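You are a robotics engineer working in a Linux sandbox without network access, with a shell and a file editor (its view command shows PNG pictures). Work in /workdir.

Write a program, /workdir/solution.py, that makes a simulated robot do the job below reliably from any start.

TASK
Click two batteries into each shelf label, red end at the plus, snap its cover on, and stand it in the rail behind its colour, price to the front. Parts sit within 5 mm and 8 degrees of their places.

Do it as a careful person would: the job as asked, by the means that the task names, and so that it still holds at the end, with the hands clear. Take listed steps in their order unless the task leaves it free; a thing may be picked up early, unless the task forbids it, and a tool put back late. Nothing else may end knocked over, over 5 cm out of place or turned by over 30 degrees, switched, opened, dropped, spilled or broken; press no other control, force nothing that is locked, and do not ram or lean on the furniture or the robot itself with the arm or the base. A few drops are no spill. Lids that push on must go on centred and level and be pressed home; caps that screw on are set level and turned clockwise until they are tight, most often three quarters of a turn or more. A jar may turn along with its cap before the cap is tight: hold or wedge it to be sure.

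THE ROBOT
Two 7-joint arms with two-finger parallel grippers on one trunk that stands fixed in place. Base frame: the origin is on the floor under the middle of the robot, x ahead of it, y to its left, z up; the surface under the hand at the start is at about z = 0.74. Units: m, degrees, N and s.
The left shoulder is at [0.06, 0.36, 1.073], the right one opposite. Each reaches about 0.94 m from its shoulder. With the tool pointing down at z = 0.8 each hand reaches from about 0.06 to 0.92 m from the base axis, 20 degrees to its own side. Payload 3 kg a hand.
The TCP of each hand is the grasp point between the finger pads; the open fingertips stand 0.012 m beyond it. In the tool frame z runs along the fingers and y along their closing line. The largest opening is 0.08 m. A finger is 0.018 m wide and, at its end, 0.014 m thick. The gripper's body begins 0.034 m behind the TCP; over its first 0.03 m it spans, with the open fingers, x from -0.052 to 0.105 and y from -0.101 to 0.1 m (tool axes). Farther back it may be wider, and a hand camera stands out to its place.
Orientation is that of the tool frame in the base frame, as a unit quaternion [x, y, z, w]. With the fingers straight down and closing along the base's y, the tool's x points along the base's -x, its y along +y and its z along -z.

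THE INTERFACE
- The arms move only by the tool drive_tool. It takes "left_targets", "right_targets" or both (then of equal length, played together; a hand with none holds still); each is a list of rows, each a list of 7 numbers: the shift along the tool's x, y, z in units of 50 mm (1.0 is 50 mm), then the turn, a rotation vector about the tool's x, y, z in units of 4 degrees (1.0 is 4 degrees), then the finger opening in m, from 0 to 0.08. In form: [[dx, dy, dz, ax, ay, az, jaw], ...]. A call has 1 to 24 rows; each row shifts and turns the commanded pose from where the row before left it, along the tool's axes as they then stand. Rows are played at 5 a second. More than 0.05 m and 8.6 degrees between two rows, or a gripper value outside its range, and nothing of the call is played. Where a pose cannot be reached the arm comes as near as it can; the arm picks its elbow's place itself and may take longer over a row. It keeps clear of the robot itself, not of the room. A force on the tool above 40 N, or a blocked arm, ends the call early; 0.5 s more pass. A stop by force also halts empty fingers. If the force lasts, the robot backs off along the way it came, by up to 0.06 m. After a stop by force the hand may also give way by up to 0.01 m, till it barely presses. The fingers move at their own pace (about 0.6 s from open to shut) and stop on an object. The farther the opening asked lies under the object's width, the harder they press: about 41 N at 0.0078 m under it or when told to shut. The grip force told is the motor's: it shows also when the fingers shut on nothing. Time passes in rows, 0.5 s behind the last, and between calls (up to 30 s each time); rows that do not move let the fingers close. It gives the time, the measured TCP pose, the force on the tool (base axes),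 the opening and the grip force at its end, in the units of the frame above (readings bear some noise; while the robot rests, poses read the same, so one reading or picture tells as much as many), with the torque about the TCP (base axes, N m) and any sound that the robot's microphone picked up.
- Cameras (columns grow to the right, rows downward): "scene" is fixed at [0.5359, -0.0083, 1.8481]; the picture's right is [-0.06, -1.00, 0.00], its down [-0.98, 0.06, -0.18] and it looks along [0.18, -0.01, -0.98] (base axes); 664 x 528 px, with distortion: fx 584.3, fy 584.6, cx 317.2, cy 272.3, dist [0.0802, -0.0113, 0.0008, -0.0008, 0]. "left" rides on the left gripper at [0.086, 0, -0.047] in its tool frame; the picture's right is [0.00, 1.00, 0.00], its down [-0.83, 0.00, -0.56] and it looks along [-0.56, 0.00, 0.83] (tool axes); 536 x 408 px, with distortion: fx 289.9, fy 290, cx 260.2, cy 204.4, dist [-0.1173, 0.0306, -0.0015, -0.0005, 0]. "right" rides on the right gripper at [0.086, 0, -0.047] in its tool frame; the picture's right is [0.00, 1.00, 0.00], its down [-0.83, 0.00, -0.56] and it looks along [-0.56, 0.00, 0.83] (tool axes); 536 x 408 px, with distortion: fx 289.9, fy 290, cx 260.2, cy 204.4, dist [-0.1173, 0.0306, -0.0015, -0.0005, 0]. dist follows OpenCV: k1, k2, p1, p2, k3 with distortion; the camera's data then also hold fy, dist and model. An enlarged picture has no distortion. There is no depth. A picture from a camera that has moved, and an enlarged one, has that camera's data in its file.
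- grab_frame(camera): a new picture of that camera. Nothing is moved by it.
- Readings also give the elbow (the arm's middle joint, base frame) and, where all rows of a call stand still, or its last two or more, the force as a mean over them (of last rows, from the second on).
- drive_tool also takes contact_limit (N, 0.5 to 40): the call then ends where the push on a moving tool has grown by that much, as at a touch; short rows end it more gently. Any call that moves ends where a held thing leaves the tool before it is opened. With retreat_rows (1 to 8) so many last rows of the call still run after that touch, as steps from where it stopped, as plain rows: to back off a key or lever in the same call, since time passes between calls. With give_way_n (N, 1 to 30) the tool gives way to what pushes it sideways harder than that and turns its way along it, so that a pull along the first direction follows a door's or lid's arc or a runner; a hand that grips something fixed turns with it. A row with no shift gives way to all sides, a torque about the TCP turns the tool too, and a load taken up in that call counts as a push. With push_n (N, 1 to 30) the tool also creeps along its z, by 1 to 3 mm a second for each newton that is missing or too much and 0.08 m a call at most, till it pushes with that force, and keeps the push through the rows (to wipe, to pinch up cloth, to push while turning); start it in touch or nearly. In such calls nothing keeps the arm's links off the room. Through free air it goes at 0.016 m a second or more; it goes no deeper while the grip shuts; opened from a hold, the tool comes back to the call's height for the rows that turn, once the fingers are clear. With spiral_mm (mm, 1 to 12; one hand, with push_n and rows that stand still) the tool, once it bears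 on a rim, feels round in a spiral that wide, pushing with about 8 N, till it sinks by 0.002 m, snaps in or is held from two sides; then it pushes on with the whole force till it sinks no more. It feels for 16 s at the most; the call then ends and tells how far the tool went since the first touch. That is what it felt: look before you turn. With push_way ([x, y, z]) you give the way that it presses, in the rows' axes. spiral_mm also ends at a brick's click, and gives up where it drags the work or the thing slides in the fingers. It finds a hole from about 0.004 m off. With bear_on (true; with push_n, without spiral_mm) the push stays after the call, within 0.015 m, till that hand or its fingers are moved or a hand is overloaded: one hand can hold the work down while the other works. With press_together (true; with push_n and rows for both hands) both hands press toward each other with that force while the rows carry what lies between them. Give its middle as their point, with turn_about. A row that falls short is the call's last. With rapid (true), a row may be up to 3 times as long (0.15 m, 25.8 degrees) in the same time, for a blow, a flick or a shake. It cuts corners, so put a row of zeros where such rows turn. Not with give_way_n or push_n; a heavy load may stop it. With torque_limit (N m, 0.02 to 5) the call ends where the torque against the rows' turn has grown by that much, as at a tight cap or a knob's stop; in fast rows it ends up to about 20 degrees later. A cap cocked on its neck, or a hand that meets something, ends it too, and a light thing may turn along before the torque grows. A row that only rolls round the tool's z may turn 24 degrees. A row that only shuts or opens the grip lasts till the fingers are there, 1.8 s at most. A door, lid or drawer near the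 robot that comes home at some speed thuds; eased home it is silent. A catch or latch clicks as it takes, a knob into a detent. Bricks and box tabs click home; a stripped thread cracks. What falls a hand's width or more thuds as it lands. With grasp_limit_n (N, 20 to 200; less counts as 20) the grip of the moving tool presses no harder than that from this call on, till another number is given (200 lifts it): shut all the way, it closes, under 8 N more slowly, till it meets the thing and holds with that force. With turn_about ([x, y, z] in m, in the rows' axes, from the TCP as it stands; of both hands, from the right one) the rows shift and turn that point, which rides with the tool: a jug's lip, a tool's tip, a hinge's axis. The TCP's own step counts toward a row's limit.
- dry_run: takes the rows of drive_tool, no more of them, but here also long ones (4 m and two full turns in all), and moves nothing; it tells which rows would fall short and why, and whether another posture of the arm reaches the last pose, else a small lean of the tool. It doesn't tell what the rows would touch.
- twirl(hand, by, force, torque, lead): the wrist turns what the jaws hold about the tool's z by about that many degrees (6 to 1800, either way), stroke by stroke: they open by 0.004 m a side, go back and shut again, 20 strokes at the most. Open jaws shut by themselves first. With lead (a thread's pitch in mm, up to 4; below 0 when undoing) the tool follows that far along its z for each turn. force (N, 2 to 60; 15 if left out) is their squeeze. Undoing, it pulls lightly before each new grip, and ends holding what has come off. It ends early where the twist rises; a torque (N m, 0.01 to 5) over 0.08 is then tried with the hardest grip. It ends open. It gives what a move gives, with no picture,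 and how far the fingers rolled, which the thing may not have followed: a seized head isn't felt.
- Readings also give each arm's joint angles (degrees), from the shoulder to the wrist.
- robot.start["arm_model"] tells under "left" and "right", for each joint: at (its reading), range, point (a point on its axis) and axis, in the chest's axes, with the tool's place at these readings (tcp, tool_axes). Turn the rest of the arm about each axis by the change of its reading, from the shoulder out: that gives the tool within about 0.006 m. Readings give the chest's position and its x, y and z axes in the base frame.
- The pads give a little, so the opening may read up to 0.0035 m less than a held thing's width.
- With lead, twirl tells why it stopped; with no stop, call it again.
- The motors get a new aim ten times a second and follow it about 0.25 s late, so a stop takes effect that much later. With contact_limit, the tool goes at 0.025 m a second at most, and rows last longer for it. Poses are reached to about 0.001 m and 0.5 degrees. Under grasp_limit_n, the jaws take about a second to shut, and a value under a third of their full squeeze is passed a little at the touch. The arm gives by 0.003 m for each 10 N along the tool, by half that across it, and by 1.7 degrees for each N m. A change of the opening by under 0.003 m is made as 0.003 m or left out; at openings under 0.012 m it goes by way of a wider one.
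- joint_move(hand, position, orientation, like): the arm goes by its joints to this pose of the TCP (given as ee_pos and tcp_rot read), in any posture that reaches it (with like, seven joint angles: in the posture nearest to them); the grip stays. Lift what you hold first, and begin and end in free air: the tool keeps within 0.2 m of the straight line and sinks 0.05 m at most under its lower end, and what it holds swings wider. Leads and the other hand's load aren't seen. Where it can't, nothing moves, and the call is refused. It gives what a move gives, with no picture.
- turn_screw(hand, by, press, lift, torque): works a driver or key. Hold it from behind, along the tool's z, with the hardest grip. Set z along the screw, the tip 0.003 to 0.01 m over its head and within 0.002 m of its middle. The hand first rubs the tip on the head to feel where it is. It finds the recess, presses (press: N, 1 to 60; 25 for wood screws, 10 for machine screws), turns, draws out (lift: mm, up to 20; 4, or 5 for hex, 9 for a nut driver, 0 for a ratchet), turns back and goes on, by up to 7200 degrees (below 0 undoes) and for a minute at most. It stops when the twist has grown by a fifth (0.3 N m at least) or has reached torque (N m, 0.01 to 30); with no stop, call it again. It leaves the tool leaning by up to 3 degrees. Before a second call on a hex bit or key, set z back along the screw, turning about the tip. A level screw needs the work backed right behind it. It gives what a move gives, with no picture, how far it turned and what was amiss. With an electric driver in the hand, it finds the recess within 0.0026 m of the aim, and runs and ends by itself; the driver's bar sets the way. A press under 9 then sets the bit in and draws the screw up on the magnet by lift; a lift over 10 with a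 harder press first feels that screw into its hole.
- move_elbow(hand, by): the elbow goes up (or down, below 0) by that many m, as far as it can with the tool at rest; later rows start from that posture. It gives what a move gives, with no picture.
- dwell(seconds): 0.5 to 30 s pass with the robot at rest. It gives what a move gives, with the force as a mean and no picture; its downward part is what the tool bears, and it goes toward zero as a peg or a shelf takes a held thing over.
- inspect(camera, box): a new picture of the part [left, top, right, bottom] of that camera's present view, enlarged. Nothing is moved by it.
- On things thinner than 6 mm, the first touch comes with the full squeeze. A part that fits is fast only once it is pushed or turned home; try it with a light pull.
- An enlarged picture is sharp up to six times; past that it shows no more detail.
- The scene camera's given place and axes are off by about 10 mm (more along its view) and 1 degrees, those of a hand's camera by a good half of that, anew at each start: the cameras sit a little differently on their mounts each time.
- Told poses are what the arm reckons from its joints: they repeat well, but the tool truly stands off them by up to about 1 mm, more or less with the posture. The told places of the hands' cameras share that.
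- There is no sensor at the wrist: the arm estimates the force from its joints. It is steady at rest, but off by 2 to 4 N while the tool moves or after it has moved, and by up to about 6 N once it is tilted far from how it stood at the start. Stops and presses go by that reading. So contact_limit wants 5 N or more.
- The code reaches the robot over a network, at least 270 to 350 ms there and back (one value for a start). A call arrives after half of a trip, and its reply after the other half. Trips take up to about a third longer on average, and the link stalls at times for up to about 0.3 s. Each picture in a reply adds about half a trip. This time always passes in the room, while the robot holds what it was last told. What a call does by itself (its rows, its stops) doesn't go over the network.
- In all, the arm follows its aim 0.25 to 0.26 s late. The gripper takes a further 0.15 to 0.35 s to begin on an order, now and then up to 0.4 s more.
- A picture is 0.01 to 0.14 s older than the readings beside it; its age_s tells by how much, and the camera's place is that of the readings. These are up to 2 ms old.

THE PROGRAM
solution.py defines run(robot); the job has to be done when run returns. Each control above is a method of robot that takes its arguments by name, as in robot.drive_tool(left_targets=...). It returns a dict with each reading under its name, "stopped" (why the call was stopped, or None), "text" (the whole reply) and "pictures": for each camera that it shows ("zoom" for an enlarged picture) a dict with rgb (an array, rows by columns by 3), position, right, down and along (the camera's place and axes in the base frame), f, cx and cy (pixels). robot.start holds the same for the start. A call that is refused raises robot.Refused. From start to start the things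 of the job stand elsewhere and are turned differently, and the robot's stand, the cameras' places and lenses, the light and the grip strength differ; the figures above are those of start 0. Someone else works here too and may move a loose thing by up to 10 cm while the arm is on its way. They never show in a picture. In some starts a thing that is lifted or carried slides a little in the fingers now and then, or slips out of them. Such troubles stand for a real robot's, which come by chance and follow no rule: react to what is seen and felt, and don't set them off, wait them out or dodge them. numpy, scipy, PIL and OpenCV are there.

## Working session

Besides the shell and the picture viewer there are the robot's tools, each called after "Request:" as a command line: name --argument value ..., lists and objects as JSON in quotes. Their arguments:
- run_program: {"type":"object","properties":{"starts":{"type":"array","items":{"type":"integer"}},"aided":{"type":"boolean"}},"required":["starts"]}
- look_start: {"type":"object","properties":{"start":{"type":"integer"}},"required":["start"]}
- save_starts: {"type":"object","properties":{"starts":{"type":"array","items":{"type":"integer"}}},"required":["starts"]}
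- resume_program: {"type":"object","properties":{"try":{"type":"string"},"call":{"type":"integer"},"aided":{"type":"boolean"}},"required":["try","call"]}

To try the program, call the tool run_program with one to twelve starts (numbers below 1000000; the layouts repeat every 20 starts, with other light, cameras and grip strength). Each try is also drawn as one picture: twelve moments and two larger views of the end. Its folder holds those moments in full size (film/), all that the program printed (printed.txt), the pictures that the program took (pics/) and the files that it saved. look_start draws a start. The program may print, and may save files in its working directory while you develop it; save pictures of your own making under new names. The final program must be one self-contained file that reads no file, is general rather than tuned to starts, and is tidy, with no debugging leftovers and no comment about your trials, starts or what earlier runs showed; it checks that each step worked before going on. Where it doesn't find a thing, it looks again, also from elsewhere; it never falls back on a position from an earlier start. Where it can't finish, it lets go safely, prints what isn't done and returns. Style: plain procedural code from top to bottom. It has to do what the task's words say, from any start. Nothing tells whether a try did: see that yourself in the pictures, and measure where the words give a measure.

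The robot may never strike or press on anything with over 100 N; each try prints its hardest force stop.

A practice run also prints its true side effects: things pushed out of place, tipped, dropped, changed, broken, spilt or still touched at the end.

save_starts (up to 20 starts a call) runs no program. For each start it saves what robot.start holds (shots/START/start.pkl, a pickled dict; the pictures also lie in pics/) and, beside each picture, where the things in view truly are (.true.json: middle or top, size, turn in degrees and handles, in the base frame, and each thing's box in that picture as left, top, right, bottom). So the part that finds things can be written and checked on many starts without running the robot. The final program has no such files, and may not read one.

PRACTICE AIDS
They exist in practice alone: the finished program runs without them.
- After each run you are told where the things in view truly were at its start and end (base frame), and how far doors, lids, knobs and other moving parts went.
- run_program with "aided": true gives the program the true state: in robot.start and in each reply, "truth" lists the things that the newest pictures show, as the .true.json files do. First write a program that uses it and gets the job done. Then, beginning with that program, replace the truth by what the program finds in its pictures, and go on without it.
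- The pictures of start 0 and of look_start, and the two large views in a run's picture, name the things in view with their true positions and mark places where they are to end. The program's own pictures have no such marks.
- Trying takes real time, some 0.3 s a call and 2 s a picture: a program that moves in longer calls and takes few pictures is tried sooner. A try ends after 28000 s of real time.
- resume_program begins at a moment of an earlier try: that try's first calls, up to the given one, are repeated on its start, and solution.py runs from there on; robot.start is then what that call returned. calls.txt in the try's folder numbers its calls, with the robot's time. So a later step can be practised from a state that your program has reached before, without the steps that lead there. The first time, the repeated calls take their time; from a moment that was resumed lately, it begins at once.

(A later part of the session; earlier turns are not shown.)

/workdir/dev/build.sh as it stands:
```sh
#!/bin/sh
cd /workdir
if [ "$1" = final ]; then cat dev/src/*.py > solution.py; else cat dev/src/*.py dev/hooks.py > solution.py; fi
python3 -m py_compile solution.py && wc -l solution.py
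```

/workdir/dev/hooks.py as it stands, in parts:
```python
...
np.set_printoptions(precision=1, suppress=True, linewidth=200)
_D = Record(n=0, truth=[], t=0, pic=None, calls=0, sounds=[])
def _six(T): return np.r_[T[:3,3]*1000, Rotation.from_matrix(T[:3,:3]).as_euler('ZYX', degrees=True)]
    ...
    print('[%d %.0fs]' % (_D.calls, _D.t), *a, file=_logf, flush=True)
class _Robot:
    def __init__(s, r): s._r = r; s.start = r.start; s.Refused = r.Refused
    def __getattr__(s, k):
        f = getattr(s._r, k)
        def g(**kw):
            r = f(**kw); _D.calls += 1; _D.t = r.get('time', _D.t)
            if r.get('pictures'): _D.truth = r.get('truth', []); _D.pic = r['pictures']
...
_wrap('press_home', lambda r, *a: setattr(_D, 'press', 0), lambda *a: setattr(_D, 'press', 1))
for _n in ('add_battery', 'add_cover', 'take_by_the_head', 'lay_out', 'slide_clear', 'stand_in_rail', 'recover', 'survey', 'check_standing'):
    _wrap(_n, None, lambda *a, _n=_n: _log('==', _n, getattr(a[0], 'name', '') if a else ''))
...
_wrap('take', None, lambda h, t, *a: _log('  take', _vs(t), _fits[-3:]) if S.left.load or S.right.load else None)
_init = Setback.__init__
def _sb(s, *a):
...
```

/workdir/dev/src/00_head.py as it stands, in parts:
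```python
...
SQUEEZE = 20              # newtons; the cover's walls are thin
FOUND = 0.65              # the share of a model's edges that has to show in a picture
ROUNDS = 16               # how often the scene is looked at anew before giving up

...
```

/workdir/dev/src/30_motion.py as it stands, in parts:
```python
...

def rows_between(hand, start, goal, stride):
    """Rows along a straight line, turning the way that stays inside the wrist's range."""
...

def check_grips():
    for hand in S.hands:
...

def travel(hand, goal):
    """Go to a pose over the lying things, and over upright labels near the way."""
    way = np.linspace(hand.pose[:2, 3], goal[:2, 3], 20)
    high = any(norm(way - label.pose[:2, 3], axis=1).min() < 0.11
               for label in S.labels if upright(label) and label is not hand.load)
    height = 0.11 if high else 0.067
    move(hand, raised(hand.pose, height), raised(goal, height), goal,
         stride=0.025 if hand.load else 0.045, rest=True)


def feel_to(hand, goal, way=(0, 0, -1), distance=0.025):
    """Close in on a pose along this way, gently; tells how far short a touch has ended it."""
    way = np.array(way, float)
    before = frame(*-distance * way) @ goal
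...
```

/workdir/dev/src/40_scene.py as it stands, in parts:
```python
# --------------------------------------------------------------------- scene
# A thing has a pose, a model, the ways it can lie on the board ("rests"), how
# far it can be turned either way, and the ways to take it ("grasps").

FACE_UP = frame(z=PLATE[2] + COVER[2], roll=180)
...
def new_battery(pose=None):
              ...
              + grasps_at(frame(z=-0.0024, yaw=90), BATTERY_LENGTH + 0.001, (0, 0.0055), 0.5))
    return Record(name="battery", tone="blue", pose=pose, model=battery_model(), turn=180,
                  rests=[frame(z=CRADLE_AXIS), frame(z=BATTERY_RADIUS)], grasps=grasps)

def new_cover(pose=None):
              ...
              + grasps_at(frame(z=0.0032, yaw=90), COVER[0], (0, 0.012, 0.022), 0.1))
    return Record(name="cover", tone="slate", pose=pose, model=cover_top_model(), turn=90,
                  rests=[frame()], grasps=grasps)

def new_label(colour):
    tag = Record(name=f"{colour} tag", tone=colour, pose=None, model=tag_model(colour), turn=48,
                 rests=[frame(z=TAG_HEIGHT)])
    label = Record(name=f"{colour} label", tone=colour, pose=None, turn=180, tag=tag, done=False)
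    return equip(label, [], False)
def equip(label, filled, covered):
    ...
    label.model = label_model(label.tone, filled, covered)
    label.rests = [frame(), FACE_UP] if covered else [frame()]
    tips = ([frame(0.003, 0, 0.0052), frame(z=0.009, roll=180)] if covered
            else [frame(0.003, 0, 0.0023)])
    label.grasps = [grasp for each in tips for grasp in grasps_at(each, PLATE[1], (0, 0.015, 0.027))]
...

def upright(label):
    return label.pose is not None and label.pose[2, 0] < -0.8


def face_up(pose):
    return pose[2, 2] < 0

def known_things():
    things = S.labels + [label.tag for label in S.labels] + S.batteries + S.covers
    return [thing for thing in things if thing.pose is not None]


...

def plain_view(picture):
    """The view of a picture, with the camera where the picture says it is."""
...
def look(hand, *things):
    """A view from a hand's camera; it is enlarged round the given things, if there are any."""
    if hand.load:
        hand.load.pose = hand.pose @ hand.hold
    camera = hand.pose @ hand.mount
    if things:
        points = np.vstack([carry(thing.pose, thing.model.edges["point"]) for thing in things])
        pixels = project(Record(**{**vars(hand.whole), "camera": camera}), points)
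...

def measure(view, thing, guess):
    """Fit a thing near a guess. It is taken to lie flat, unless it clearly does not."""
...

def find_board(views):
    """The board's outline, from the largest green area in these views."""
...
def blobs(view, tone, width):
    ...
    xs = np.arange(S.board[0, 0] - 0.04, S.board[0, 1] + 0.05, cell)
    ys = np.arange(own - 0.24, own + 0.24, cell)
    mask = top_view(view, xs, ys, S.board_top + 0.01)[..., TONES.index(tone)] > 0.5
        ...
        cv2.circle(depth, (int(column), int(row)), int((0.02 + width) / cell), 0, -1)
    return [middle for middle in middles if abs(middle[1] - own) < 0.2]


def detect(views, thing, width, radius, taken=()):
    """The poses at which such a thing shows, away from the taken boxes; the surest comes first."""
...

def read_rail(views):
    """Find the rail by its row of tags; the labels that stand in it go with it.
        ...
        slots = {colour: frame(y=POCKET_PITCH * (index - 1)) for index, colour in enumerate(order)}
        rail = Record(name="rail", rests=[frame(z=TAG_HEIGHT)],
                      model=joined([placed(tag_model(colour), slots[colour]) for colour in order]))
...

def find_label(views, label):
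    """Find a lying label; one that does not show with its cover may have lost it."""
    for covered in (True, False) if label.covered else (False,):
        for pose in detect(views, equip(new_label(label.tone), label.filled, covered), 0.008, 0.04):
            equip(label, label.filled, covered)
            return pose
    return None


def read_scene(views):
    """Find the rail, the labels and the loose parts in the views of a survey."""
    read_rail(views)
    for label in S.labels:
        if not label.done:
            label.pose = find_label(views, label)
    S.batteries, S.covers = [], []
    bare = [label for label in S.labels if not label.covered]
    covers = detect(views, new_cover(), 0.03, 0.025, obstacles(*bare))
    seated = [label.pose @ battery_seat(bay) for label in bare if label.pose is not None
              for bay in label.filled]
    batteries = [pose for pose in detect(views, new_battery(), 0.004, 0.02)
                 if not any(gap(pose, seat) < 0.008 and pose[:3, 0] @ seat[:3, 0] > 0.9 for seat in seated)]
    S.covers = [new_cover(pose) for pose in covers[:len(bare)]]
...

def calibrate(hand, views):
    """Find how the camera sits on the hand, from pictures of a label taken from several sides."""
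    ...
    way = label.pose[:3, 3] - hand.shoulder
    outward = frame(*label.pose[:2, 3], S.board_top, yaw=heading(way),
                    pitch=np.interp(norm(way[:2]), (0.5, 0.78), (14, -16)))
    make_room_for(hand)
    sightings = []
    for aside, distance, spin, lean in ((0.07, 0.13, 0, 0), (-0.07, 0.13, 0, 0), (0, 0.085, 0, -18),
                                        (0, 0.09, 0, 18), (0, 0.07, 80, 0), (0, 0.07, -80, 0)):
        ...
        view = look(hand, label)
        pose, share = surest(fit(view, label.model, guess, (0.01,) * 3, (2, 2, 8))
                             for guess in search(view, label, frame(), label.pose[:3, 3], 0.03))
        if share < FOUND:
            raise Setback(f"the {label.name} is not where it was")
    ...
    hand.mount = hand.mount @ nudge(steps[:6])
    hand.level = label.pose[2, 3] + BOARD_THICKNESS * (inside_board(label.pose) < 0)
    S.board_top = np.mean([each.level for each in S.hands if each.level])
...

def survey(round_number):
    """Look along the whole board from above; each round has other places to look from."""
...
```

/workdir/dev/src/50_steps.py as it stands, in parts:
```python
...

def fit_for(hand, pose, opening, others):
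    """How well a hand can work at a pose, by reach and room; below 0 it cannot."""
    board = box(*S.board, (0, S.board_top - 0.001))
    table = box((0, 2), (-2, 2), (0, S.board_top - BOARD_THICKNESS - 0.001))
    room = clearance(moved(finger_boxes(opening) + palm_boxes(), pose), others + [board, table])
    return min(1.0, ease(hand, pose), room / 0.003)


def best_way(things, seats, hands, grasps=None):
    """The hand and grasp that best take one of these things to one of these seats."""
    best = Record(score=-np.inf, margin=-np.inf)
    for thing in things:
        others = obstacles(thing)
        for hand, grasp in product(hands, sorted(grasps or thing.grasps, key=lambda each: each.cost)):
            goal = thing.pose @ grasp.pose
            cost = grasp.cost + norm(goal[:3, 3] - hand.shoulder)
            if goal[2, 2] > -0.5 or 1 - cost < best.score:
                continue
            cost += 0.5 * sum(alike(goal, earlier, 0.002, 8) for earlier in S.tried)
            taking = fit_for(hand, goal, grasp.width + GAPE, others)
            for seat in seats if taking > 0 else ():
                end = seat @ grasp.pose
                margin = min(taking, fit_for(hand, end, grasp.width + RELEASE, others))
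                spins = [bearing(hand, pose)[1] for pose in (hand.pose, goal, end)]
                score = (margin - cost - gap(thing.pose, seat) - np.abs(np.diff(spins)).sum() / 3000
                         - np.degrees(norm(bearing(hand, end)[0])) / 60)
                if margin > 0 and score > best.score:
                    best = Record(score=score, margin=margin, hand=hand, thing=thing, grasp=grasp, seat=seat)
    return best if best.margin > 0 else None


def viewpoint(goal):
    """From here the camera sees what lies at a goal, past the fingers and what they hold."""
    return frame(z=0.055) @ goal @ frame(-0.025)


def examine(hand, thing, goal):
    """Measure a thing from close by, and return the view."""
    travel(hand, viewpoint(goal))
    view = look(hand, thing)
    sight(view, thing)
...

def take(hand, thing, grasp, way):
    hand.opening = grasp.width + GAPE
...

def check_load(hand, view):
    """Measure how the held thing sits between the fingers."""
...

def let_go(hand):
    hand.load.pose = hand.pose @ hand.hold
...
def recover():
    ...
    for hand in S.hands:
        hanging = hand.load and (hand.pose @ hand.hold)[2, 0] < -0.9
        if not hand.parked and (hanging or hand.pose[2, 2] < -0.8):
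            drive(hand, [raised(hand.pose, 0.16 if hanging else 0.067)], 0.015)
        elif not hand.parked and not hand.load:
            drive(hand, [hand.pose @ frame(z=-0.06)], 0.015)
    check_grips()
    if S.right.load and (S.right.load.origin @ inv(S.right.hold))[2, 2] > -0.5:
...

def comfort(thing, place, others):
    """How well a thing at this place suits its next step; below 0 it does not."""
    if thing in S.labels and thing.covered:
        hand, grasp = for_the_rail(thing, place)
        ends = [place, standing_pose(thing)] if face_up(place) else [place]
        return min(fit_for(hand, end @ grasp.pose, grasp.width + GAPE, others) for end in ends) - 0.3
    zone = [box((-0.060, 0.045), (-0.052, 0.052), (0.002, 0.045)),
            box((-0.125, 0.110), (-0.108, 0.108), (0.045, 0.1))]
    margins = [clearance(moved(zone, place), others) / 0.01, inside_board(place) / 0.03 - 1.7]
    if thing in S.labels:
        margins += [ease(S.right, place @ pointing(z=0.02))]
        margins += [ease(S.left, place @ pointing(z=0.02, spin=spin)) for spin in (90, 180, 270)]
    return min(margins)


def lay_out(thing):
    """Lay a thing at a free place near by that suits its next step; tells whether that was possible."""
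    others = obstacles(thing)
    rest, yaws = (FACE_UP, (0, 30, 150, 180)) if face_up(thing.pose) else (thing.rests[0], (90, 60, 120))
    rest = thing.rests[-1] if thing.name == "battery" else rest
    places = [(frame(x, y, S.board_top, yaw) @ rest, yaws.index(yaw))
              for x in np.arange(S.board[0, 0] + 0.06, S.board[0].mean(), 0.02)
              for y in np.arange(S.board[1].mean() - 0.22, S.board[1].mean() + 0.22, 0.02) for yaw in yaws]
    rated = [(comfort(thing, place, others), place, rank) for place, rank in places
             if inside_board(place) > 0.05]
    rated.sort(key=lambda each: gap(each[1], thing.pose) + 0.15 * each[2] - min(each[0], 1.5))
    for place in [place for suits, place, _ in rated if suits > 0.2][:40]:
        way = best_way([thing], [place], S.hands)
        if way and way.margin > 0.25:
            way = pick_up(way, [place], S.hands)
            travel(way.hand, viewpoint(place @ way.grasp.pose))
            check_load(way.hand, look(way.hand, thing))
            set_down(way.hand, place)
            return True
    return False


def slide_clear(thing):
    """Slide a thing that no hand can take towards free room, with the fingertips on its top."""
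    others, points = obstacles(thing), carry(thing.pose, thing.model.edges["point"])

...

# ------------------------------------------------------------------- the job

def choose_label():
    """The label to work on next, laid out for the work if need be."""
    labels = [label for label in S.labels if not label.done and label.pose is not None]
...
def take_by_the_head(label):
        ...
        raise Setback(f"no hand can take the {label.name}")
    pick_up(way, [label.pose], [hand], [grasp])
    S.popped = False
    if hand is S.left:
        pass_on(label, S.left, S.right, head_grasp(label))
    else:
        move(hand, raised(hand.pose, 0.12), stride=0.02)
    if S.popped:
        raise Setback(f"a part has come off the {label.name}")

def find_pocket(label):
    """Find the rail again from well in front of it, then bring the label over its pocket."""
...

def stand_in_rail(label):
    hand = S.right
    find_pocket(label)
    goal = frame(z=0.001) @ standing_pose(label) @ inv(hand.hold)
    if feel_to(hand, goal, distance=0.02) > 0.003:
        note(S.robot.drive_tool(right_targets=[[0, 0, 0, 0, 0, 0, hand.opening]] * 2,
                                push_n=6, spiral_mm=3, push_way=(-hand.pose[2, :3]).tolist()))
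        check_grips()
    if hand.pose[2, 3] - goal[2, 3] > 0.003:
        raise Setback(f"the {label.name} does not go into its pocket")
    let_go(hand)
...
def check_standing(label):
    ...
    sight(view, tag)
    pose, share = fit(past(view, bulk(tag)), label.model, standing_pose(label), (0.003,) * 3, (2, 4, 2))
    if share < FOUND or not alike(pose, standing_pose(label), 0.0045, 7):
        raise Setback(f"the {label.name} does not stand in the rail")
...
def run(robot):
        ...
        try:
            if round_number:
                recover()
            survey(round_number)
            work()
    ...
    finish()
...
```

```bash
cd /workdir/dev; cp -r src src_021; python3 - <<'E'
from ed import *
# ---------------- head
sub('src/00_head.py','''FOUND = 0.65              # the share of a model's edges that has to show in a picture
ROUNDS = 16 ''','''FOUND = 0.65              # the share of a model's edges that has to show from close by
GLIMPSED = 0.55           # and from the height of a survey
ROUNDS = 24 ''')
# ---------------- motion
cut('src/30_motion.py','def rows_between(','def check_grips(','''def poses_between(hand, start, goal, stride):
    """Poses along a straight line, turning the way that stays inside the wrist's range."""
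    first, last = (np.r_[pose[:3, 3], lean, spin] for pose in (start, goal)
                   for lean, spin, _ in [bearing(hand, pose)])
    span = last - first
    count = int(max(norm(span[:3]) / stride, (np.degrees(norm(span[3:6])) + abs(span[6])) / 8)) + 1
    return [nudge(each[:6]) @ pointing(spin=each[6]) for each in np.linspace(first, last, count + 1)]


def drive(hand, goals, stride=0.04, rest=False, **options):
    """Go through these poses, and tell whether the arm was stopped on the way.

    The rows start from the measured pose, so each call takes out the error of the last.
    """
    steps = []
    for start, goal in zip([hand.pose] + goals, goals):
        if not alike(start, goal, 1e-6, 1e-3):
            poses = poses_between(hand, start, goal, stride)
            steps += [difference(*pair) for pair in zip(poses, poses[1:])]
    rows = [np.r_[step[:3] / 0.05, np.degrees(step[3:]) / 4, hand.opening].tolist()
            for step in steps + [np.zeros(6)] * (2 if rest else 0)]
    hand.parked = False
    for first in range(0, len(rows), 24):
        if note(S.robot.drive_tool(**{hand.name + "_targets": rows[first:first + 24]}, **options)):
            return True
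    return False


''')
cut('src/30_motion.py','def travel(','def feel_to(','''def travel(hand, goal):
    """Go to a pose over all that is in the way; a load is kept low, so that it cannot fall far."""
    body = finger_boxes(hand.width) + finger_boxes(hand.opening) + palm_boxes()
    body += moved(hand.load.model.boxes, hand.hold) if hand.load else []
    others = obstacles(hand.load) + [level_with(0.015)]
    for height in np.arange(0.03 if hand.load else 0.065, 0.19, 0.005):
        start, end = raised(hand.pose, height), raised(goal, height)
        if all(clearance(moved(body, pose), others) > 0.01 for pose in poses_between(hand, start, end, 0.02)):
            break
    move(hand, start, end, goal, stride=0.02 if hand.load else 0.045, rest=True)


''')
# ---------------- scene
sub('src/40_scene.py','''                  rests=[frame(z=CRADLE_AXIS), frame(z=BATTERY_RADIUS)], grasps=grasps)''',
'''                  rests=[frame(z=height) for height in heights], grasps=grasps)''',
'''    return Record(name="battery", tone''','''    heights = CRADLE_AXIS, BATTERY_RADIUS, PLATE[2] + BATTERY_RADIUS + BATTERY_REST
    return Record(name="battery", tone''',
'''def known_things():
    things = S.labels + [label.tag for label in S.labels] + S.batteries + S.covers
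    return [thing for thing in things if thing.pose is not None]
''','''def loose_things():
    return S.batteries + S.covers + [label for label in S.labels if label.pose is not None and not label.done]


def known_things():
    things = S.labels + [label.tag for label in S.labels] + S.batteries + S.covers
    return [thing for thing in things if thing.pose is not None]
''','''def plain_view(''','''def level_with(height):
    """A box that fills all room up to this height over the board."""
    return box((0, 2), (-2, 2), (0, S.board_top + height))


def plain_view(''',
'''def upright(label):
    return label.pose is not None and label.pose[2, 0] < -0.8


''','')
cut('src/40_scene.py','def measure(','def find_board(','''def ground_at(pose):
    return S.board_top - BOARD_THICKNESS * (inside_board(pose) < 0)


def nearest_rest(thing, pose):
    return min(thing.rests, key=lambda rest: abs(ground_at(pose) + rest[2, 3] - pose[2, 3])
               + (face_up(rest) != face_up(pose)))


def measure(view, thing, guess):
    """Fit a thing near a guess. It is taken to lie flat, unless it clearly is propped up."""
    pose, share = fit(view, thing.model, guess, (0.01, 0.01, 0.006),
                      (0 if thing.name == "battery" else 6, 6, 8))
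    ground, rest, eye = ground_at(pose), nearest_rest(thing, guess), view.camera[:3, 3]
    spot = eye + (pose[:3, 3] - eye) * (eye[2] - ground - rest[2, 3]) / (eye[2] - pose[2, 3])
    lying = fit(view, thing.model, frame(*spot[:2], ground, heading(pose[:3, 0])) @ rest,
                (0.005, 0.005, 0), (0, 0, 5), 0.002)
    propped = pose[2, 3] > ground + rest[2, 3] + 0.0015
    return surest([lying, (pose if propped else lying[0], 0.84 * share)])


def possible(thing, pose):
    """Whether a thing can be at a pose: not inside the rail or a label, nor already a part of one."""
    labels = [label for label in S.labels if label.pose is not None]
    solids = [label.tag for label in S.labels if label.tag.pose is not None and "tag" not in thing.name]
    if thing.name == "cover":
        solids += [label for label in labels if label.covered]
        if any(label.covered and gap(pose, label.pose @ cover_seat()) < 0.02 for label in labels):
            return False
    if thing.name == "battery":
        solids += labels
        seats = [label.pose @ battery_seat(bay) for label in labels for bay in label.filled]
        if any(gap(pose, seat) < 0.007 and pose[:3, 0] @ seat[:3, 0] > 0.9 for seat in seats):
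            return False
    return all(clearance(moved(thing.model.boxes, pose), bulk(solid)) > -0.004 for solid in solids)


def locate(view, thing, middle, radius):
    """The best pose of a thing that lies near middle, and its agreement; its usual rest comes first."""
    best = None, 0.0
    for rest in thing.rests + [frame(z=0.013) @ rest for rest in thing.rests[::-1]][:2]:
        if best[1] < 0.8:
            fits = [measure(view, thing, pose) for pose in search(view, thing, rest, middle, radius)]
            found = surest(each for each in fits if possible(thing, each[0]))
            best = found if found[1] > 1.12 * best[1] else best
    return best


def sight(view, thing):
    """Measure a thing that should be about where it was seen last."""
    blocked = past(view, [each for other in known_things() if other is not thing
                          and gap(other.pose, thing.pose) < 0.1 for each in bulk(other)])
    pose, share = measure(blocked, thing, thing.pose)
    for each in (blocked, view):
        if share < 0.85:
            other = locate(each, thing, thing.pose[:3, 3], 0.03)
            pose, share = other if other[1] > share + 0.05 else (pose, share)
    if share < (GLIMPSED if alike(pose, thing.pose, 0.004, 4) else FOUND):
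        raise Setback(f"the {thing.name} is not where it was")
    thing.pose = pose


def examine(hand, thing, viewpoint):
    """Measure a thing from close by, and return the view."""
    make_room_for(hand)
    travel(hand, viewpoint)
    view = look(hand, thing)
    sight(view, thing)
    return view


''')
sub('src/40_scene.py','''    ys = np.arange(own - 0.24, own + 0.24, cell)''','''    ys = np.arange(own - 0.27, own + 0.27, cell)''','abs(middle[1] - own) < 0.2]','abs(middle[1] - own) < 0.24]')
cut('src/40_scene.py','def detect(','def read_rail(','''def detect(views, thing, width, radius, enough=FOUND):
    """The poses at which such a thing shows; the surest comes first."""
    found = []
    for view in views:
        for middle in blobs(view, thing.tone, width):
            if not any(share > 0.8 and norm(pose[:2, 3] - middle) < radius for pose, share in found):
                found.append(locate(view, thing, middle, radius))
    poses = []
    for pose, share in sorted(found, key=lambda each: -each[1]):
        if share > enough and all(gap(pose, other) > width + 0.012 for other in poses):
            poses.append(pose)
    return poses


''')
cut('src/40_scene.py','def find_label(','def calibrate(','''def find_label(views, label):
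    """Find a lying label. After a pop, one that does not show with its cover may have lost it."""
    for covered in (True, False) if label.covered and S.popped else (label.covered,):
        for pose in detect(views, equip(new_label(label.tone), label.filled, covered), 0.008, 0.04, GLIMPSED):
            equip(label, label.filled, covered)
            return pose
    return None


def read_scene(views):
    """Find the rail, the labels and the loose parts in the views of a survey."""
    read_rail(views)
    for label in S.labels:
        if not label.done:
            label.pose = find_label(views, label)
    bare = [label for label in S.labels if not label.covered]
    empty_bays = sum(2 - len(label.filled) for label in bare)
    S.covers = [new_cover(pose) for pose in detect(views, new_cover(), 0.03, 0.025)[:len(bare)]]
    S.batteries = [new_battery(pose) for pose in detect(views, new_battery(), 0.004, 0.02)[:empty_bays]]


''')
sub('src/40_scene.py','''    outward = frame(*label.pose[:2, 3], S.board_top, yaw=heading(way),''','''    outward = frame(*label.pose[:2, 3], S.board_top, yaw=heading(way) + 10 * S.variation,''',
'''    sightings = []
''','''    sightings, pose = [], label.pose
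''','''        pose, share = surest(fit(view, label.model, guess, (0.01,) * 3, (2, 2, 8))
                             for guess in search(view, label, frame(), label.pose[:3, 3], 0.03))
''','''        pose, share = surest(fit(view, label.model, guess, (0.01,) * 3, (2, 2, 8), 0.008)
                             for guess in [pose] + search(view, label, frame(), pose[:3, 3], 0.03))
''','''    hand.level = label.pose[2, 3] + BOARD_THICKNESS * (inside_board(label.pose) < 0)''','''    hand.level = S.board_top + label.pose[2, 3] - ground_at(label.pose)''')
cut('src/40_scene.py','def survey(',None,'''def survey():
    """Look along the whole board from above."""
    if S.board is None:
        find_board([plain_view(S.robot.grab_frame(camera=name)["pictures"][name])
                    for name in ("scene", "left", "right")])
    x, y = S.board.mean(axis=1) + (-0.1 + 0.035 * S.variation, 0.04 * S.variation)
    views = []
    for hand, offset in ((S.left, 0.34), (S.left, 0.11), (S.right, -0.11), (S.right, -0.36)):
        make_room_for(hand)
        hand.opening = 0.08
        travel(hand, pointing(x, y + offset, S.board_top + 0.2, 15 * S.variation))
        views.append(look(hand))
    find_board(views)
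    for hand in (S.right, S.left):
        if hand.level is None:
            calibrate(hand, views)
    read_scene(views)


def look_closer():
    """Measure the loose things one by one, as some may have fallen next to or on others."""
    for thing in sorted(loose_things(), key=lambda each: (each in S.labels, each.pose[1, 3])):
        hand = S.left if thing.pose[1, 3] > 0 else S.right
        outward = heading(thing.pose[:3, 3] - hand.shoulder)
        try:
            examine(hand, thing, pointing(*thing.pose[:2, 3], S.board_top + 0.1, outward + 30 * S.variation)
                    @ frame(0.01))
        except Setback:
            S.batteries, S.covers = ([each for each in parts if each is not thing]
                                     for parts in (S.batteries, S.covers))
''')
E
grep -n "upright\|examine\|viewpoint\|rests\|S.tried\|S.popped" src/50_steps.py
```

```text
23:            cost += 0.5 * sum(alike(goal, earlier, 0.002, 8) for earlier in S.tried)
36:def viewpoint(goal):
41:def examine(hand, thing, goal):
43:    travel(hand, viewpoint(goal))
55:        examine(hand, thing, goal)
63:    S.tried.append(thing.pose @ way.grasp.pose)
175:            travel(hand, viewpoint(goal))
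207:    rest, yaws = (FACE_UP, (0, 30, 150, 180)) if face_up(thing.pose) else (thing.rests[0], (90, 60, 120))
208:    rest = thing.rests[-1] if thing.name == "battery" else rest
219:            travel(way.hand, viewpoint(place @ way.grasp.pose))
279:    travel(hand, viewpoint(way.seat @ way.grasp.pose))
295:    view = examine(hand, label, home)
324:    S.popped = False
329:    if S.popped:
394:    S.robot, S.snapped, S.popped = robot, False, False
401:    S.batteries, S.covers, S.cradles, S.tried = [], [], [], []
```

```bash
cd /workdir/dev; python3 - <<'E'
from ed import *
P='src/40_scene.py'
sub(P,'''# A thing has a pose, a model, the ways it can lie on the board ("rests"), how
# far it can be turned either way, and the ways to take it ("grasps").
''','''# A thing has a pose, a model, the ways it usually lies ("rests"), the ways it
# may lie on something else ("perches"), how far it can be turned either way,
# and the ways to take it ("grasps").
''','''    return Record(name="battery", tone="blue", pose=pose, model=battery_model(), turn=180,
                  rests=[frame(z=height) for height in heights], grasps=grasps)''',
'''    return Record(kind="battery", name="battery", tone="blue", pose=pose, model=battery_model(), turn=180,
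                  rests=[frame(z=height) for height in heights], perches=[], grasps=grasps)''',
'''    return Record(name="cover", tone="slate", pose=pose, model=cover_top_model(), turn=90,
                  rests=[frame()], grasps=grasps)''','''    return Record(kind="cover", name="cover", tone="slate", pose=pose, model=cover_top_model(), turn=90,
                  rests=[frame()], perches=[frame(z=0.013)], grasps=grasps)''',
'''    tag = Record(name=f"{colour} tag", tone=colour, pose=None, model=tag_model(colour), turn=48,
                 rests=[frame(z=TAG_HEIGHT)])
    label = Record(name=f"{colour} label", tone=colour, pose=None, turn=180, tag=tag, done=False)''',
'''    tag = Record(kind="rail", name=f"{colour} tag", tone=colour, pose=None, model=tag_model(colour),
                 turn=48, rests=[frame(z=TAG_HEIGHT)], perches=[])
    label = Record(kind="label", name=f"{colour} label", tone=colour, pose=None, turn=180,
                   tag=tag, done=False)''',
'''    label.rests = [frame(), FACE_UP] if covered else [frame()]
''','''    label.rests = [frame(), FACE_UP] if covered else [frame()]
    label.perches = [frame(z=0.013) @ rest for rest in label.rests]
''','rail = Record(name="rail",','rail = Record(kind="rail",',
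'''        try:
            examine(hand, thing, pointing(*thing.pose[:2, 3], S.board_top + 0.1, outward + 30 * S.variation)
                    @ frame(0.01))
''','''        back = max(0.01, norm(thing.pose[:2, 3] - hand.shoulder[:2]) - 0.76)
        above = pointing(*thing.pose[:2, 3], S.board_top + 0.1, outward) @ frame(back, yaw=20 * S.variation)
        try:
            examine(hand, thing, above)
''','''    if share < (GLIMPSED if alike(pose, thing.pose, 0.004, 4) else FOUND):''','''    if share < GLIMPSED or share < FOUND and not alike(pose, thing.pose, 0.004, 4):''')
cut(P,'def measure(','def sight(','''def possible(thing, pose):
    """Whether a loose thing can be at a pose: not inside the rail or a label, nor part of a label."""
    if thing.kind == "rail":
        return True
    labels = [label for label in S.labels if label.pose is not None]
    solids = [label.tag for label in S.labels if label.tag.pose is not None]
    if thing.kind == "cover":
        if any(label.covered and gap(pose, label.pose @ cover_seat()) < 0.025 for label in labels):
            return False
    if thing.kind == "battery":
        solids += labels
        seats = [label.pose @ battery_seat(bay) for label in labels for bay in label.filled]
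        if any(gap(pose, seat) < 0.007 and pose[:3, 0] @ seat[:3, 0] > 0.9 for seat in seats):
            return False
    return all(clearance(moved(thing.model.boxes, pose), bulk(solid)) > -0.004 for solid in solids)


def measure(view, thing, guess):
    """Fit a thing near a guess. It is taken to lie flat, unless it clearly is propped up."""
    pose, share = fit(view, thing.model, guess, (0.01, 0.01, 0.006),
                      (0 if thing.kind == "battery" else 6, 6, 8))
    ground, rest, eye = ground_at(pose), nearest_rest(thing, guess), view.camera[:3, 3]
    spot = eye + (pose[:3, 3] - eye) * (eye[2] - ground - rest[2, 3]) / (eye[2] - pose[2, 3])
    lying = fit(view, thing.model, frame(*spot[:2], ground, heading(pose[:3, 0])) @ rest,
                (0.005, 0.005, 0), (0, 0, 5), 0.002)
    propped = pose[2, 3] > ground + rest[2, 3] + 0.0015
    return surest(each for each in (lying, (pose if propped else lying[0], 0.84 * share))
                  if possible(thing, each[0]))


def locate(view, thing, middle, radius):
    """The best pose of a thing that lies near middle, and its agreement; its usual rest comes first."""
    best = None, 0.0
    for rest in thing.rests + thing.perches:
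        if best[1] < 0.8:
            found = surest(measure(view, thing, pose) for pose in search(view, thing, rest, middle, radius))
            best = found if found[1] > 1.12 * best[1] else best
    return best


''')
P='src/50_steps.py'
cut(P,'def fit_for(','def take(','''def fit_for(hand, pose, opening, others):
    """How well a hand can work at a pose, by reach and room, up to 1; below 0 it cannot."""
    body = moved(finger_boxes(opening) + palm_boxes(), pose)
    ground = [box(*S.board, (0, S.board_top - 0.001)), level_with(-BOARD_THICKNESS - 0.001)]
    return min(1.0, ease(hand, pose), clearance(body, others) / 0.005, clearance(body, ground) / 0.003)


def best_way(things, seats, hands, grasps=None):
    """The hand and grasp that best take one of these things to one of these seats."""
    best = Record(score=-np.inf, margin=-np.inf)
    for thing in things:
        others = obstacles(thing)
        for hand, grasp in product(hands, sorted(grasps or thing.grasps, key=lambda each: each.cost)):
            goal = thing.pose @ grasp.pose
            cost = grasp.cost + norm(goal[:3, 3] - hand.shoulder) + gap(thing.pose, seats[0])
            cost += 0.7 * sum(alike(goal, earlier, 0.004, 10) for earlier in S.failed)
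            if goal[2, 2] > -0.5 or 2 - cost < best.score:
                continue
            taking = fit_for(hand, goal, grasp.width + GAPE, others)
            for seat in seats if taking > 0 else ():
                end = seat @ grasp.pose
                placing = fit_for(hand, end, grasp.width + RELEASE, others)
                spins = [bearing(hand, pose)[1] for pose in (hand.pose, goal, end)]
                score = (taking + placing - cost - np.abs(np.diff(spins)).sum() / 3000
                         - np.degrees(norm(bearing(hand, end)[0])) / 60)
                if placing > 0 and score > best.score:
                    best = Record(score=score, margin=min(taking, placing), hand=hand, thing=thing,
                                  grasp=grasp, seat=seat)
    return best if best.margin > 0 else None


def viewpoint(hand, goal):
    """From here the camera sees what lies at a goal, past the fingers and what they hold."""
    height, ahead = (0.03, 0.035) if hand.load else (0.055, 0.025)
    return frame(z=height) @ goal @ frame(-ahead)


def pick_up(way, seats, hands, grasps=None):
    """Look at a thing closely and take it; returns the way as it then is best."""
    for _ in range(3):
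        hand, thing, S.aim = way.hand, way.thing, way.thing.pose @ way.grasp.pose
        hand.opening = way.grasp.width + GAPE
        examine(hand, thing, viewpoint(hand, S.aim))
        way = best_way([thing], seats, hands, grasps)
        if way is None:
            raise Setback(f"no hand can take the {thing.name}")
        if way.hand is hand and alike(S.aim, thing.pose @ way.grasp.pose, 0.02, 25):
            break
    else:
        raise Setback(f"the {thing.name} does not stay in one place")
    S.aim, thing.origin = thing.pose @ way.grasp.pose, thing.pose
    take(hand, thing, way.grasp, (0, 0, -1))
    if thing.kind == "battery" and nearest_rest(thing, thing.pose) is thing.rests[0] and not perched(thing):
        S.cradles += moved([box((-0.012, 0.012), (-0.009, 0.009), (-CRADLE_AXIS, -0.0065))], thing.pose)
    move(hand, frame(z=0.02) @ hand.pose, stride=0.008)
    return way


''')
cut(P,'def check_load(','def let_go(','''def outline(thing):
    """The model for a thing that is off the board."""
    return cover_model() if thing.kind == "cover" else thing.model


def check_load(hand, view):
    """Measure how the held thing sits between the fingers.

    A battery is seen almost end on, so only small slides of it can be measured.
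    """
    thing = hand.load
    model = placed(outline(thing), hand.hold)
    pose, share = fit(view, model, view.tool, (0.003, 0.0003, 0.001), (0.3, 3, 0.3))
    if share < 0.8 and thing.kind != "battery":
        slid = surest(fit(view, model, view.tool @ frame(x, pitch=pitch),
                          (0.004, 0.0003, 0.003), (0.3, 6, 0.3))
                      for x in (-0.006, 0, 0.006) for pitch in (-10, 0, 10))
        pose, share = slid if slid[1] > max(0.7, share + 0.1) else (pose, share)
    if share > 0.4:
        hand.hold = inv(view.tool) @ pose @ hand.hold
    thing.pose = view.tool @ hand.hold


''')
sub(P,'''            travel(hand, viewpoint(goal))
            feel_to(hand, goal)''','''            travel(hand, frame(z=0.025) @ goal)
            feel_to(hand, goal)''',
'''        hanging = hand.load and (hand.pose @ hand.hold)[2, 0] < -0.9
        if not hand.parked and (hanging or hand.pose[2, 2] < -0.8):
            drive(hand, [raised(hand.pose, 0.16 if hanging else 0.067)], 0.015)
        elif not hand.parked and not hand.load:
            drive(hand, [hand.pose @ frame(z=-0.06)], 0.015)
''','''        if hand.load:
            drive(hand, [frame(z=0.025) @ hand.pose], 0.01)
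        elif not hand.parked:
            drive(hand, [hand.pose @ frame(z=-0.05)], 0.015)
''')
cut(P,'def comfort(','def slide_clear(','''def comfort(thing, place, others):
    """How well a thing at this place suits its next step; below 0 it does not."""
    if thing.kind == "label" and thing.covered:
        hand, grasp = for_the_rail(thing, place)
        ends = [place, standing_pose(thing)] if face_up(place) else [place]
        return min(fit_for(hand, end @ grasp.pose, grasp.width + GAPE, others) for end in ends) - 0.2
    zone = [box((-0.060, 0.045), (-0.052, 0.052), (0.002, 0.045)),
            box((-0.125, 0.110), (-0.108, 0.108), (0.045, 0.1))]
    margins = [clearance(moved(zone, place), others) / 0.01, inside_board(place) / 0.03 - 1.7]
    if thing.kind == "label":
        margins += [ease(S.right, place @ pointing(z=0.02))]
        margins += [ease(S.left, place @ pointing(z=0.02, spin=spin)) for spin in (90, 180, 270)]
        # With the bays pointing at the robot, a loose battery rolls along the board and not off it.
        margins += [10 * (abs(place[0, 1]) - 0.8)]
    return min(margins)


def lay_out(thing, avoided=()):
    """Lay a thing at a free place near by that suits its next step; tells whether that was possible."""
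    others = obstacles(thing) + list(avoided)
    rest = FACE_UP if face_up(thing.pose) else min(thing.rests, key=lambda each: each[2, 3])
    yaws = (90, 60, 120) if thing.kind == "label" and rest is not FACE_UP else (0, 30, 150, 180)
    places = [(frame(x, y, S.board_top, yaw) @ rest, yaws.index(yaw))
              for x in np.arange(S.board[0, 0] + 0.06, S.board[0].mean(), 0.02)
              for y in np.arange(S.board[1].mean() - 0.22, S.board[1].mean() + 0.22, 0.02) for yaw in yaws]
    rated = [(comfort(thing, place, others), place, rank) for place, rank in places
             if inside_board(place) > 0.05 and clearance(moved(thing.model.boxes, place), others) > 0.01]
    rated.sort(key=lambda each: gap(each[1], thing.pose) + 0.15 * each[2] - min(each[0], 1.5))
    for place in [place for suits, place, _ in rated if suits > 0.2][:40]:
        way = best_way([thing], [place], S.hands)
        if way and way.margin > 0.15:
            way = pick_up(way, [place], S.hands)
            travel(way.hand, viewpoint(way.hand, place @ way.grasp.pose))
            check_load(way.hand, look(way.hand, thing))
            set_down(way.hand, place)
            return True
    return False


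''')
sub(P,'''

# ------------------------------------------------------------------- the job
''','''

def perched(thing):
    """Whether a thing lies on another one, rather than on the board or in its cradle."""
    height = thing.pose[2, 3] - ground_at(thing.pose) - nearest_rest(thing, thing.pose)[2, 3]
    others = [each for other in known_things() if other is not thing for each in bulk(other)]
    return abs(height) > 0.001 or clearance(moved(bulk(thing), frame(z=-0.01)), others) < -0.001


def tidy_up():
    """Lift off what has come to lie on something else, from the top down."""
    look_closer()
    things = sorted(filter(perched, loose_things()), key=lambda thing: -bulk(thing)[0][0][2, 3])
    for thing in things:
        if not lay_out(thing, grown(bulk(thing), 0.02)):
            slide_clear(thing)
    if things:
        survey()
        look_closer()


# ------------------------------------------------------------------- the job
''','''    travel(hand, viewpoint(way.seat @ way.grasp.pose))
    view = look(hand, part, label)
    check_load(hand, view)
    sight(view, label)
    set_down(hand, label.pose @ seat)
''','''    travel(hand, viewpoint(hand, way.seat @ way.grasp.pose))
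    view = look(hand, part, label)
    check_load(hand, view)
    sight(view, label)
    set_down(hand, label.pose @ seat)
    move(hand, viewpoint(hand, part.pose @ way.grasp.pose), rest=True)
    pose, share = fit(look(hand, part), outline(part), part.pose, (0.005, 0.005, 0.001), (0.5, 3, 5), 0.005)
    if share < 0.3 or share > FOUND and not alike(pose, part.pose, 0.0025, 5):
        raise Setback(f"the {part.name} does not lie squarely over its seat")
''','view = examine(hand, label, home)','view = examine(hand, label, viewpoint(hand, home))',
'''    pick_up(way, [label.pose], [hand], [grasp])
    S.popped = False
    if hand is S.left:
        pass_on(label, S.left, S.right, head_grasp(label))
    else:
        move(hand, raised(hand.pose, 0.12), stride=0.02)
''','''    pick_up(way, [label.pose], [hand], [grasp])
    S.popped = False
    if hand is S.left:
        pass_on(label, S.left, S.right, head_grasp(label))
''')
cut(P,'def find_pocket(','    goal = frame(z=0.001) @ standing_pose(label)','''def stand_in_rail(label):
    """Bring a label over its pocket from in front, look at both, and lower it in."""
    hand, tag = S.right, label.tag
    goal = standing_pose(label) @ inv(hand.hold)
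    travel(hand, frame(*-0.11 * tag.pose[:2, 0], 0.02) @ goal)
    travel(hand, frame(z=0.028) @ goal)
    view = look(hand, label, tag)
    check_load(hand, view)
    sight(view, tag)
''')
sub(P,'''    pose, share = fit(past(view, bulk(tag)), label.model, standing_pose(label), (0.003,) * 3, (2, 4, 2))
    if share < FOUND or''','''    pose, share = surest(fit(past(view, bulk(tag)), label.model, guess, (0.003,) * 3, (2, 4, 2))
                         for guess in (standing_pose(label), standing_pose(label) @ frame(z=0.003, pitch=3)))
    if share < GLIMPSED or''',
'S.batteries, S.covers, S.cradles, S.tried = [], [], [], []','S.batteries, S.covers, S.cradles, S.failed, S.aim = [], [], [], [], frame()',
'''        try:
            if round_number:
                recover()
            survey(round_number)
            work()
            break
        except (Setback, robot.Refused) as setback:
''','''        S.variation = (0, 1, -1)[round_number % 3]      # each round looks from other places
        try:
            if round_number:
                recover()
            survey()
            if round_number:
                tidy_up()
            work()
            break
        except (Setback, robot.Refused) as setback:
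            S.failed.append(S.aim)
''')
# hooks
sub('hooks.py','''        def g(**kw):
            r = f(**kw); _D.calls''','''        def g(**kw):
            r = (k == 'drive_tool' and _inject(s._r, kw)) or f(**kw); _D.calls''',
'''class _Robot:''','''_rng = None
def _inject(r, kw):
    global _rng
    if _rng is None: _rng = np.random.default_rng(int(abs(r.start['right_ee_pos'][0] * 1e4 + r.start['pictures']['left']['rgb'].sum() % 1000)) + INJECT.get('seed', 0))
    for h in S.hands:
        rows = kw.get(h.name + '_targets')
        if not rows or not h.load or not getattr(_D, 'travelling', 0) or len(rows) < 5 or _D.drops >= INJECT.get('most', 0): continue
        kind = h.load.kind + ('-' + h.name if h.load.kind == 'label' and h.load.covered else '')
        if _rng.random() < INJECT.get(kind, 0):
            k = int(_rng.integers(1, min(len(rows) - 2, 21))); _D.drops += 1
            r.drive_tool(**{h.name + '_targets': rows[:k] + [x[:6] + [min(0.08, h.span + 0.014)] for x in rows[k:k + 3]]})
            out = dict(r.drive_tool(**{h.name + '_targets': [[0] * 7]}, grasp_limit_n=20)); out['stopped'] = 'INJECTED'
            _log('!! INJECT', kind, 'row', k, 'of', len(rows), np.array(out[h.name + '_ee_pos']) * 1000); print('INJECT', kind)
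            return out
class _Robot:''','sounds=[])','sounds=[], drops=0)',
"'recover', 'survey', 'check_standing'):","'recover', 'survey', 'check_standing', 'look_closer'):",
"_init = Setback.__init__","""_wrap('travel', lambda r, *a: setattr(_D, 'travelling', 0), lambda *a: setattr(_D, 'travelling', 1))
_wrap('recover', None, lambda *a: setattr(_D, 'travelling', 0))
_wrap('press_home', None, lambda *a: _log('  seat', _six(inv(_D.part.pose) @ _D.fit), _fits[-1:]))
_wrap('set_down', None, lambda h, s: setattr(_D, 'part', h.load))
_wrap('tidy_up', None, None)
_init = Setback.__init__""")
open('/workdir/dev/build.sh','w').write('''#!/bin/sh
cd /workdir
if [ "$1" = final ]; then cat dev/src/*.py > solution.py; else cat dev/src/*.py dev/hooks.py > solution.py; echo "INJECT = dict(${1})" >> solution.py; fi
python3 -m py_compile solution.py && wc -l solution.py
''')
E
grep -n "thing in S.labels\|\.name ==\|each in S.labels" src/*.py; sh build.sh; python3 -m pyflakes ../solution.py 2>&1 | head
```

```text
src/40_scene.py:347:    for thing in sorted(loose_things(), key=lambda each: (each in S.labels, each.pose[1, 3])):
1529 solution.py
python3.13: No module named pyflakes
```

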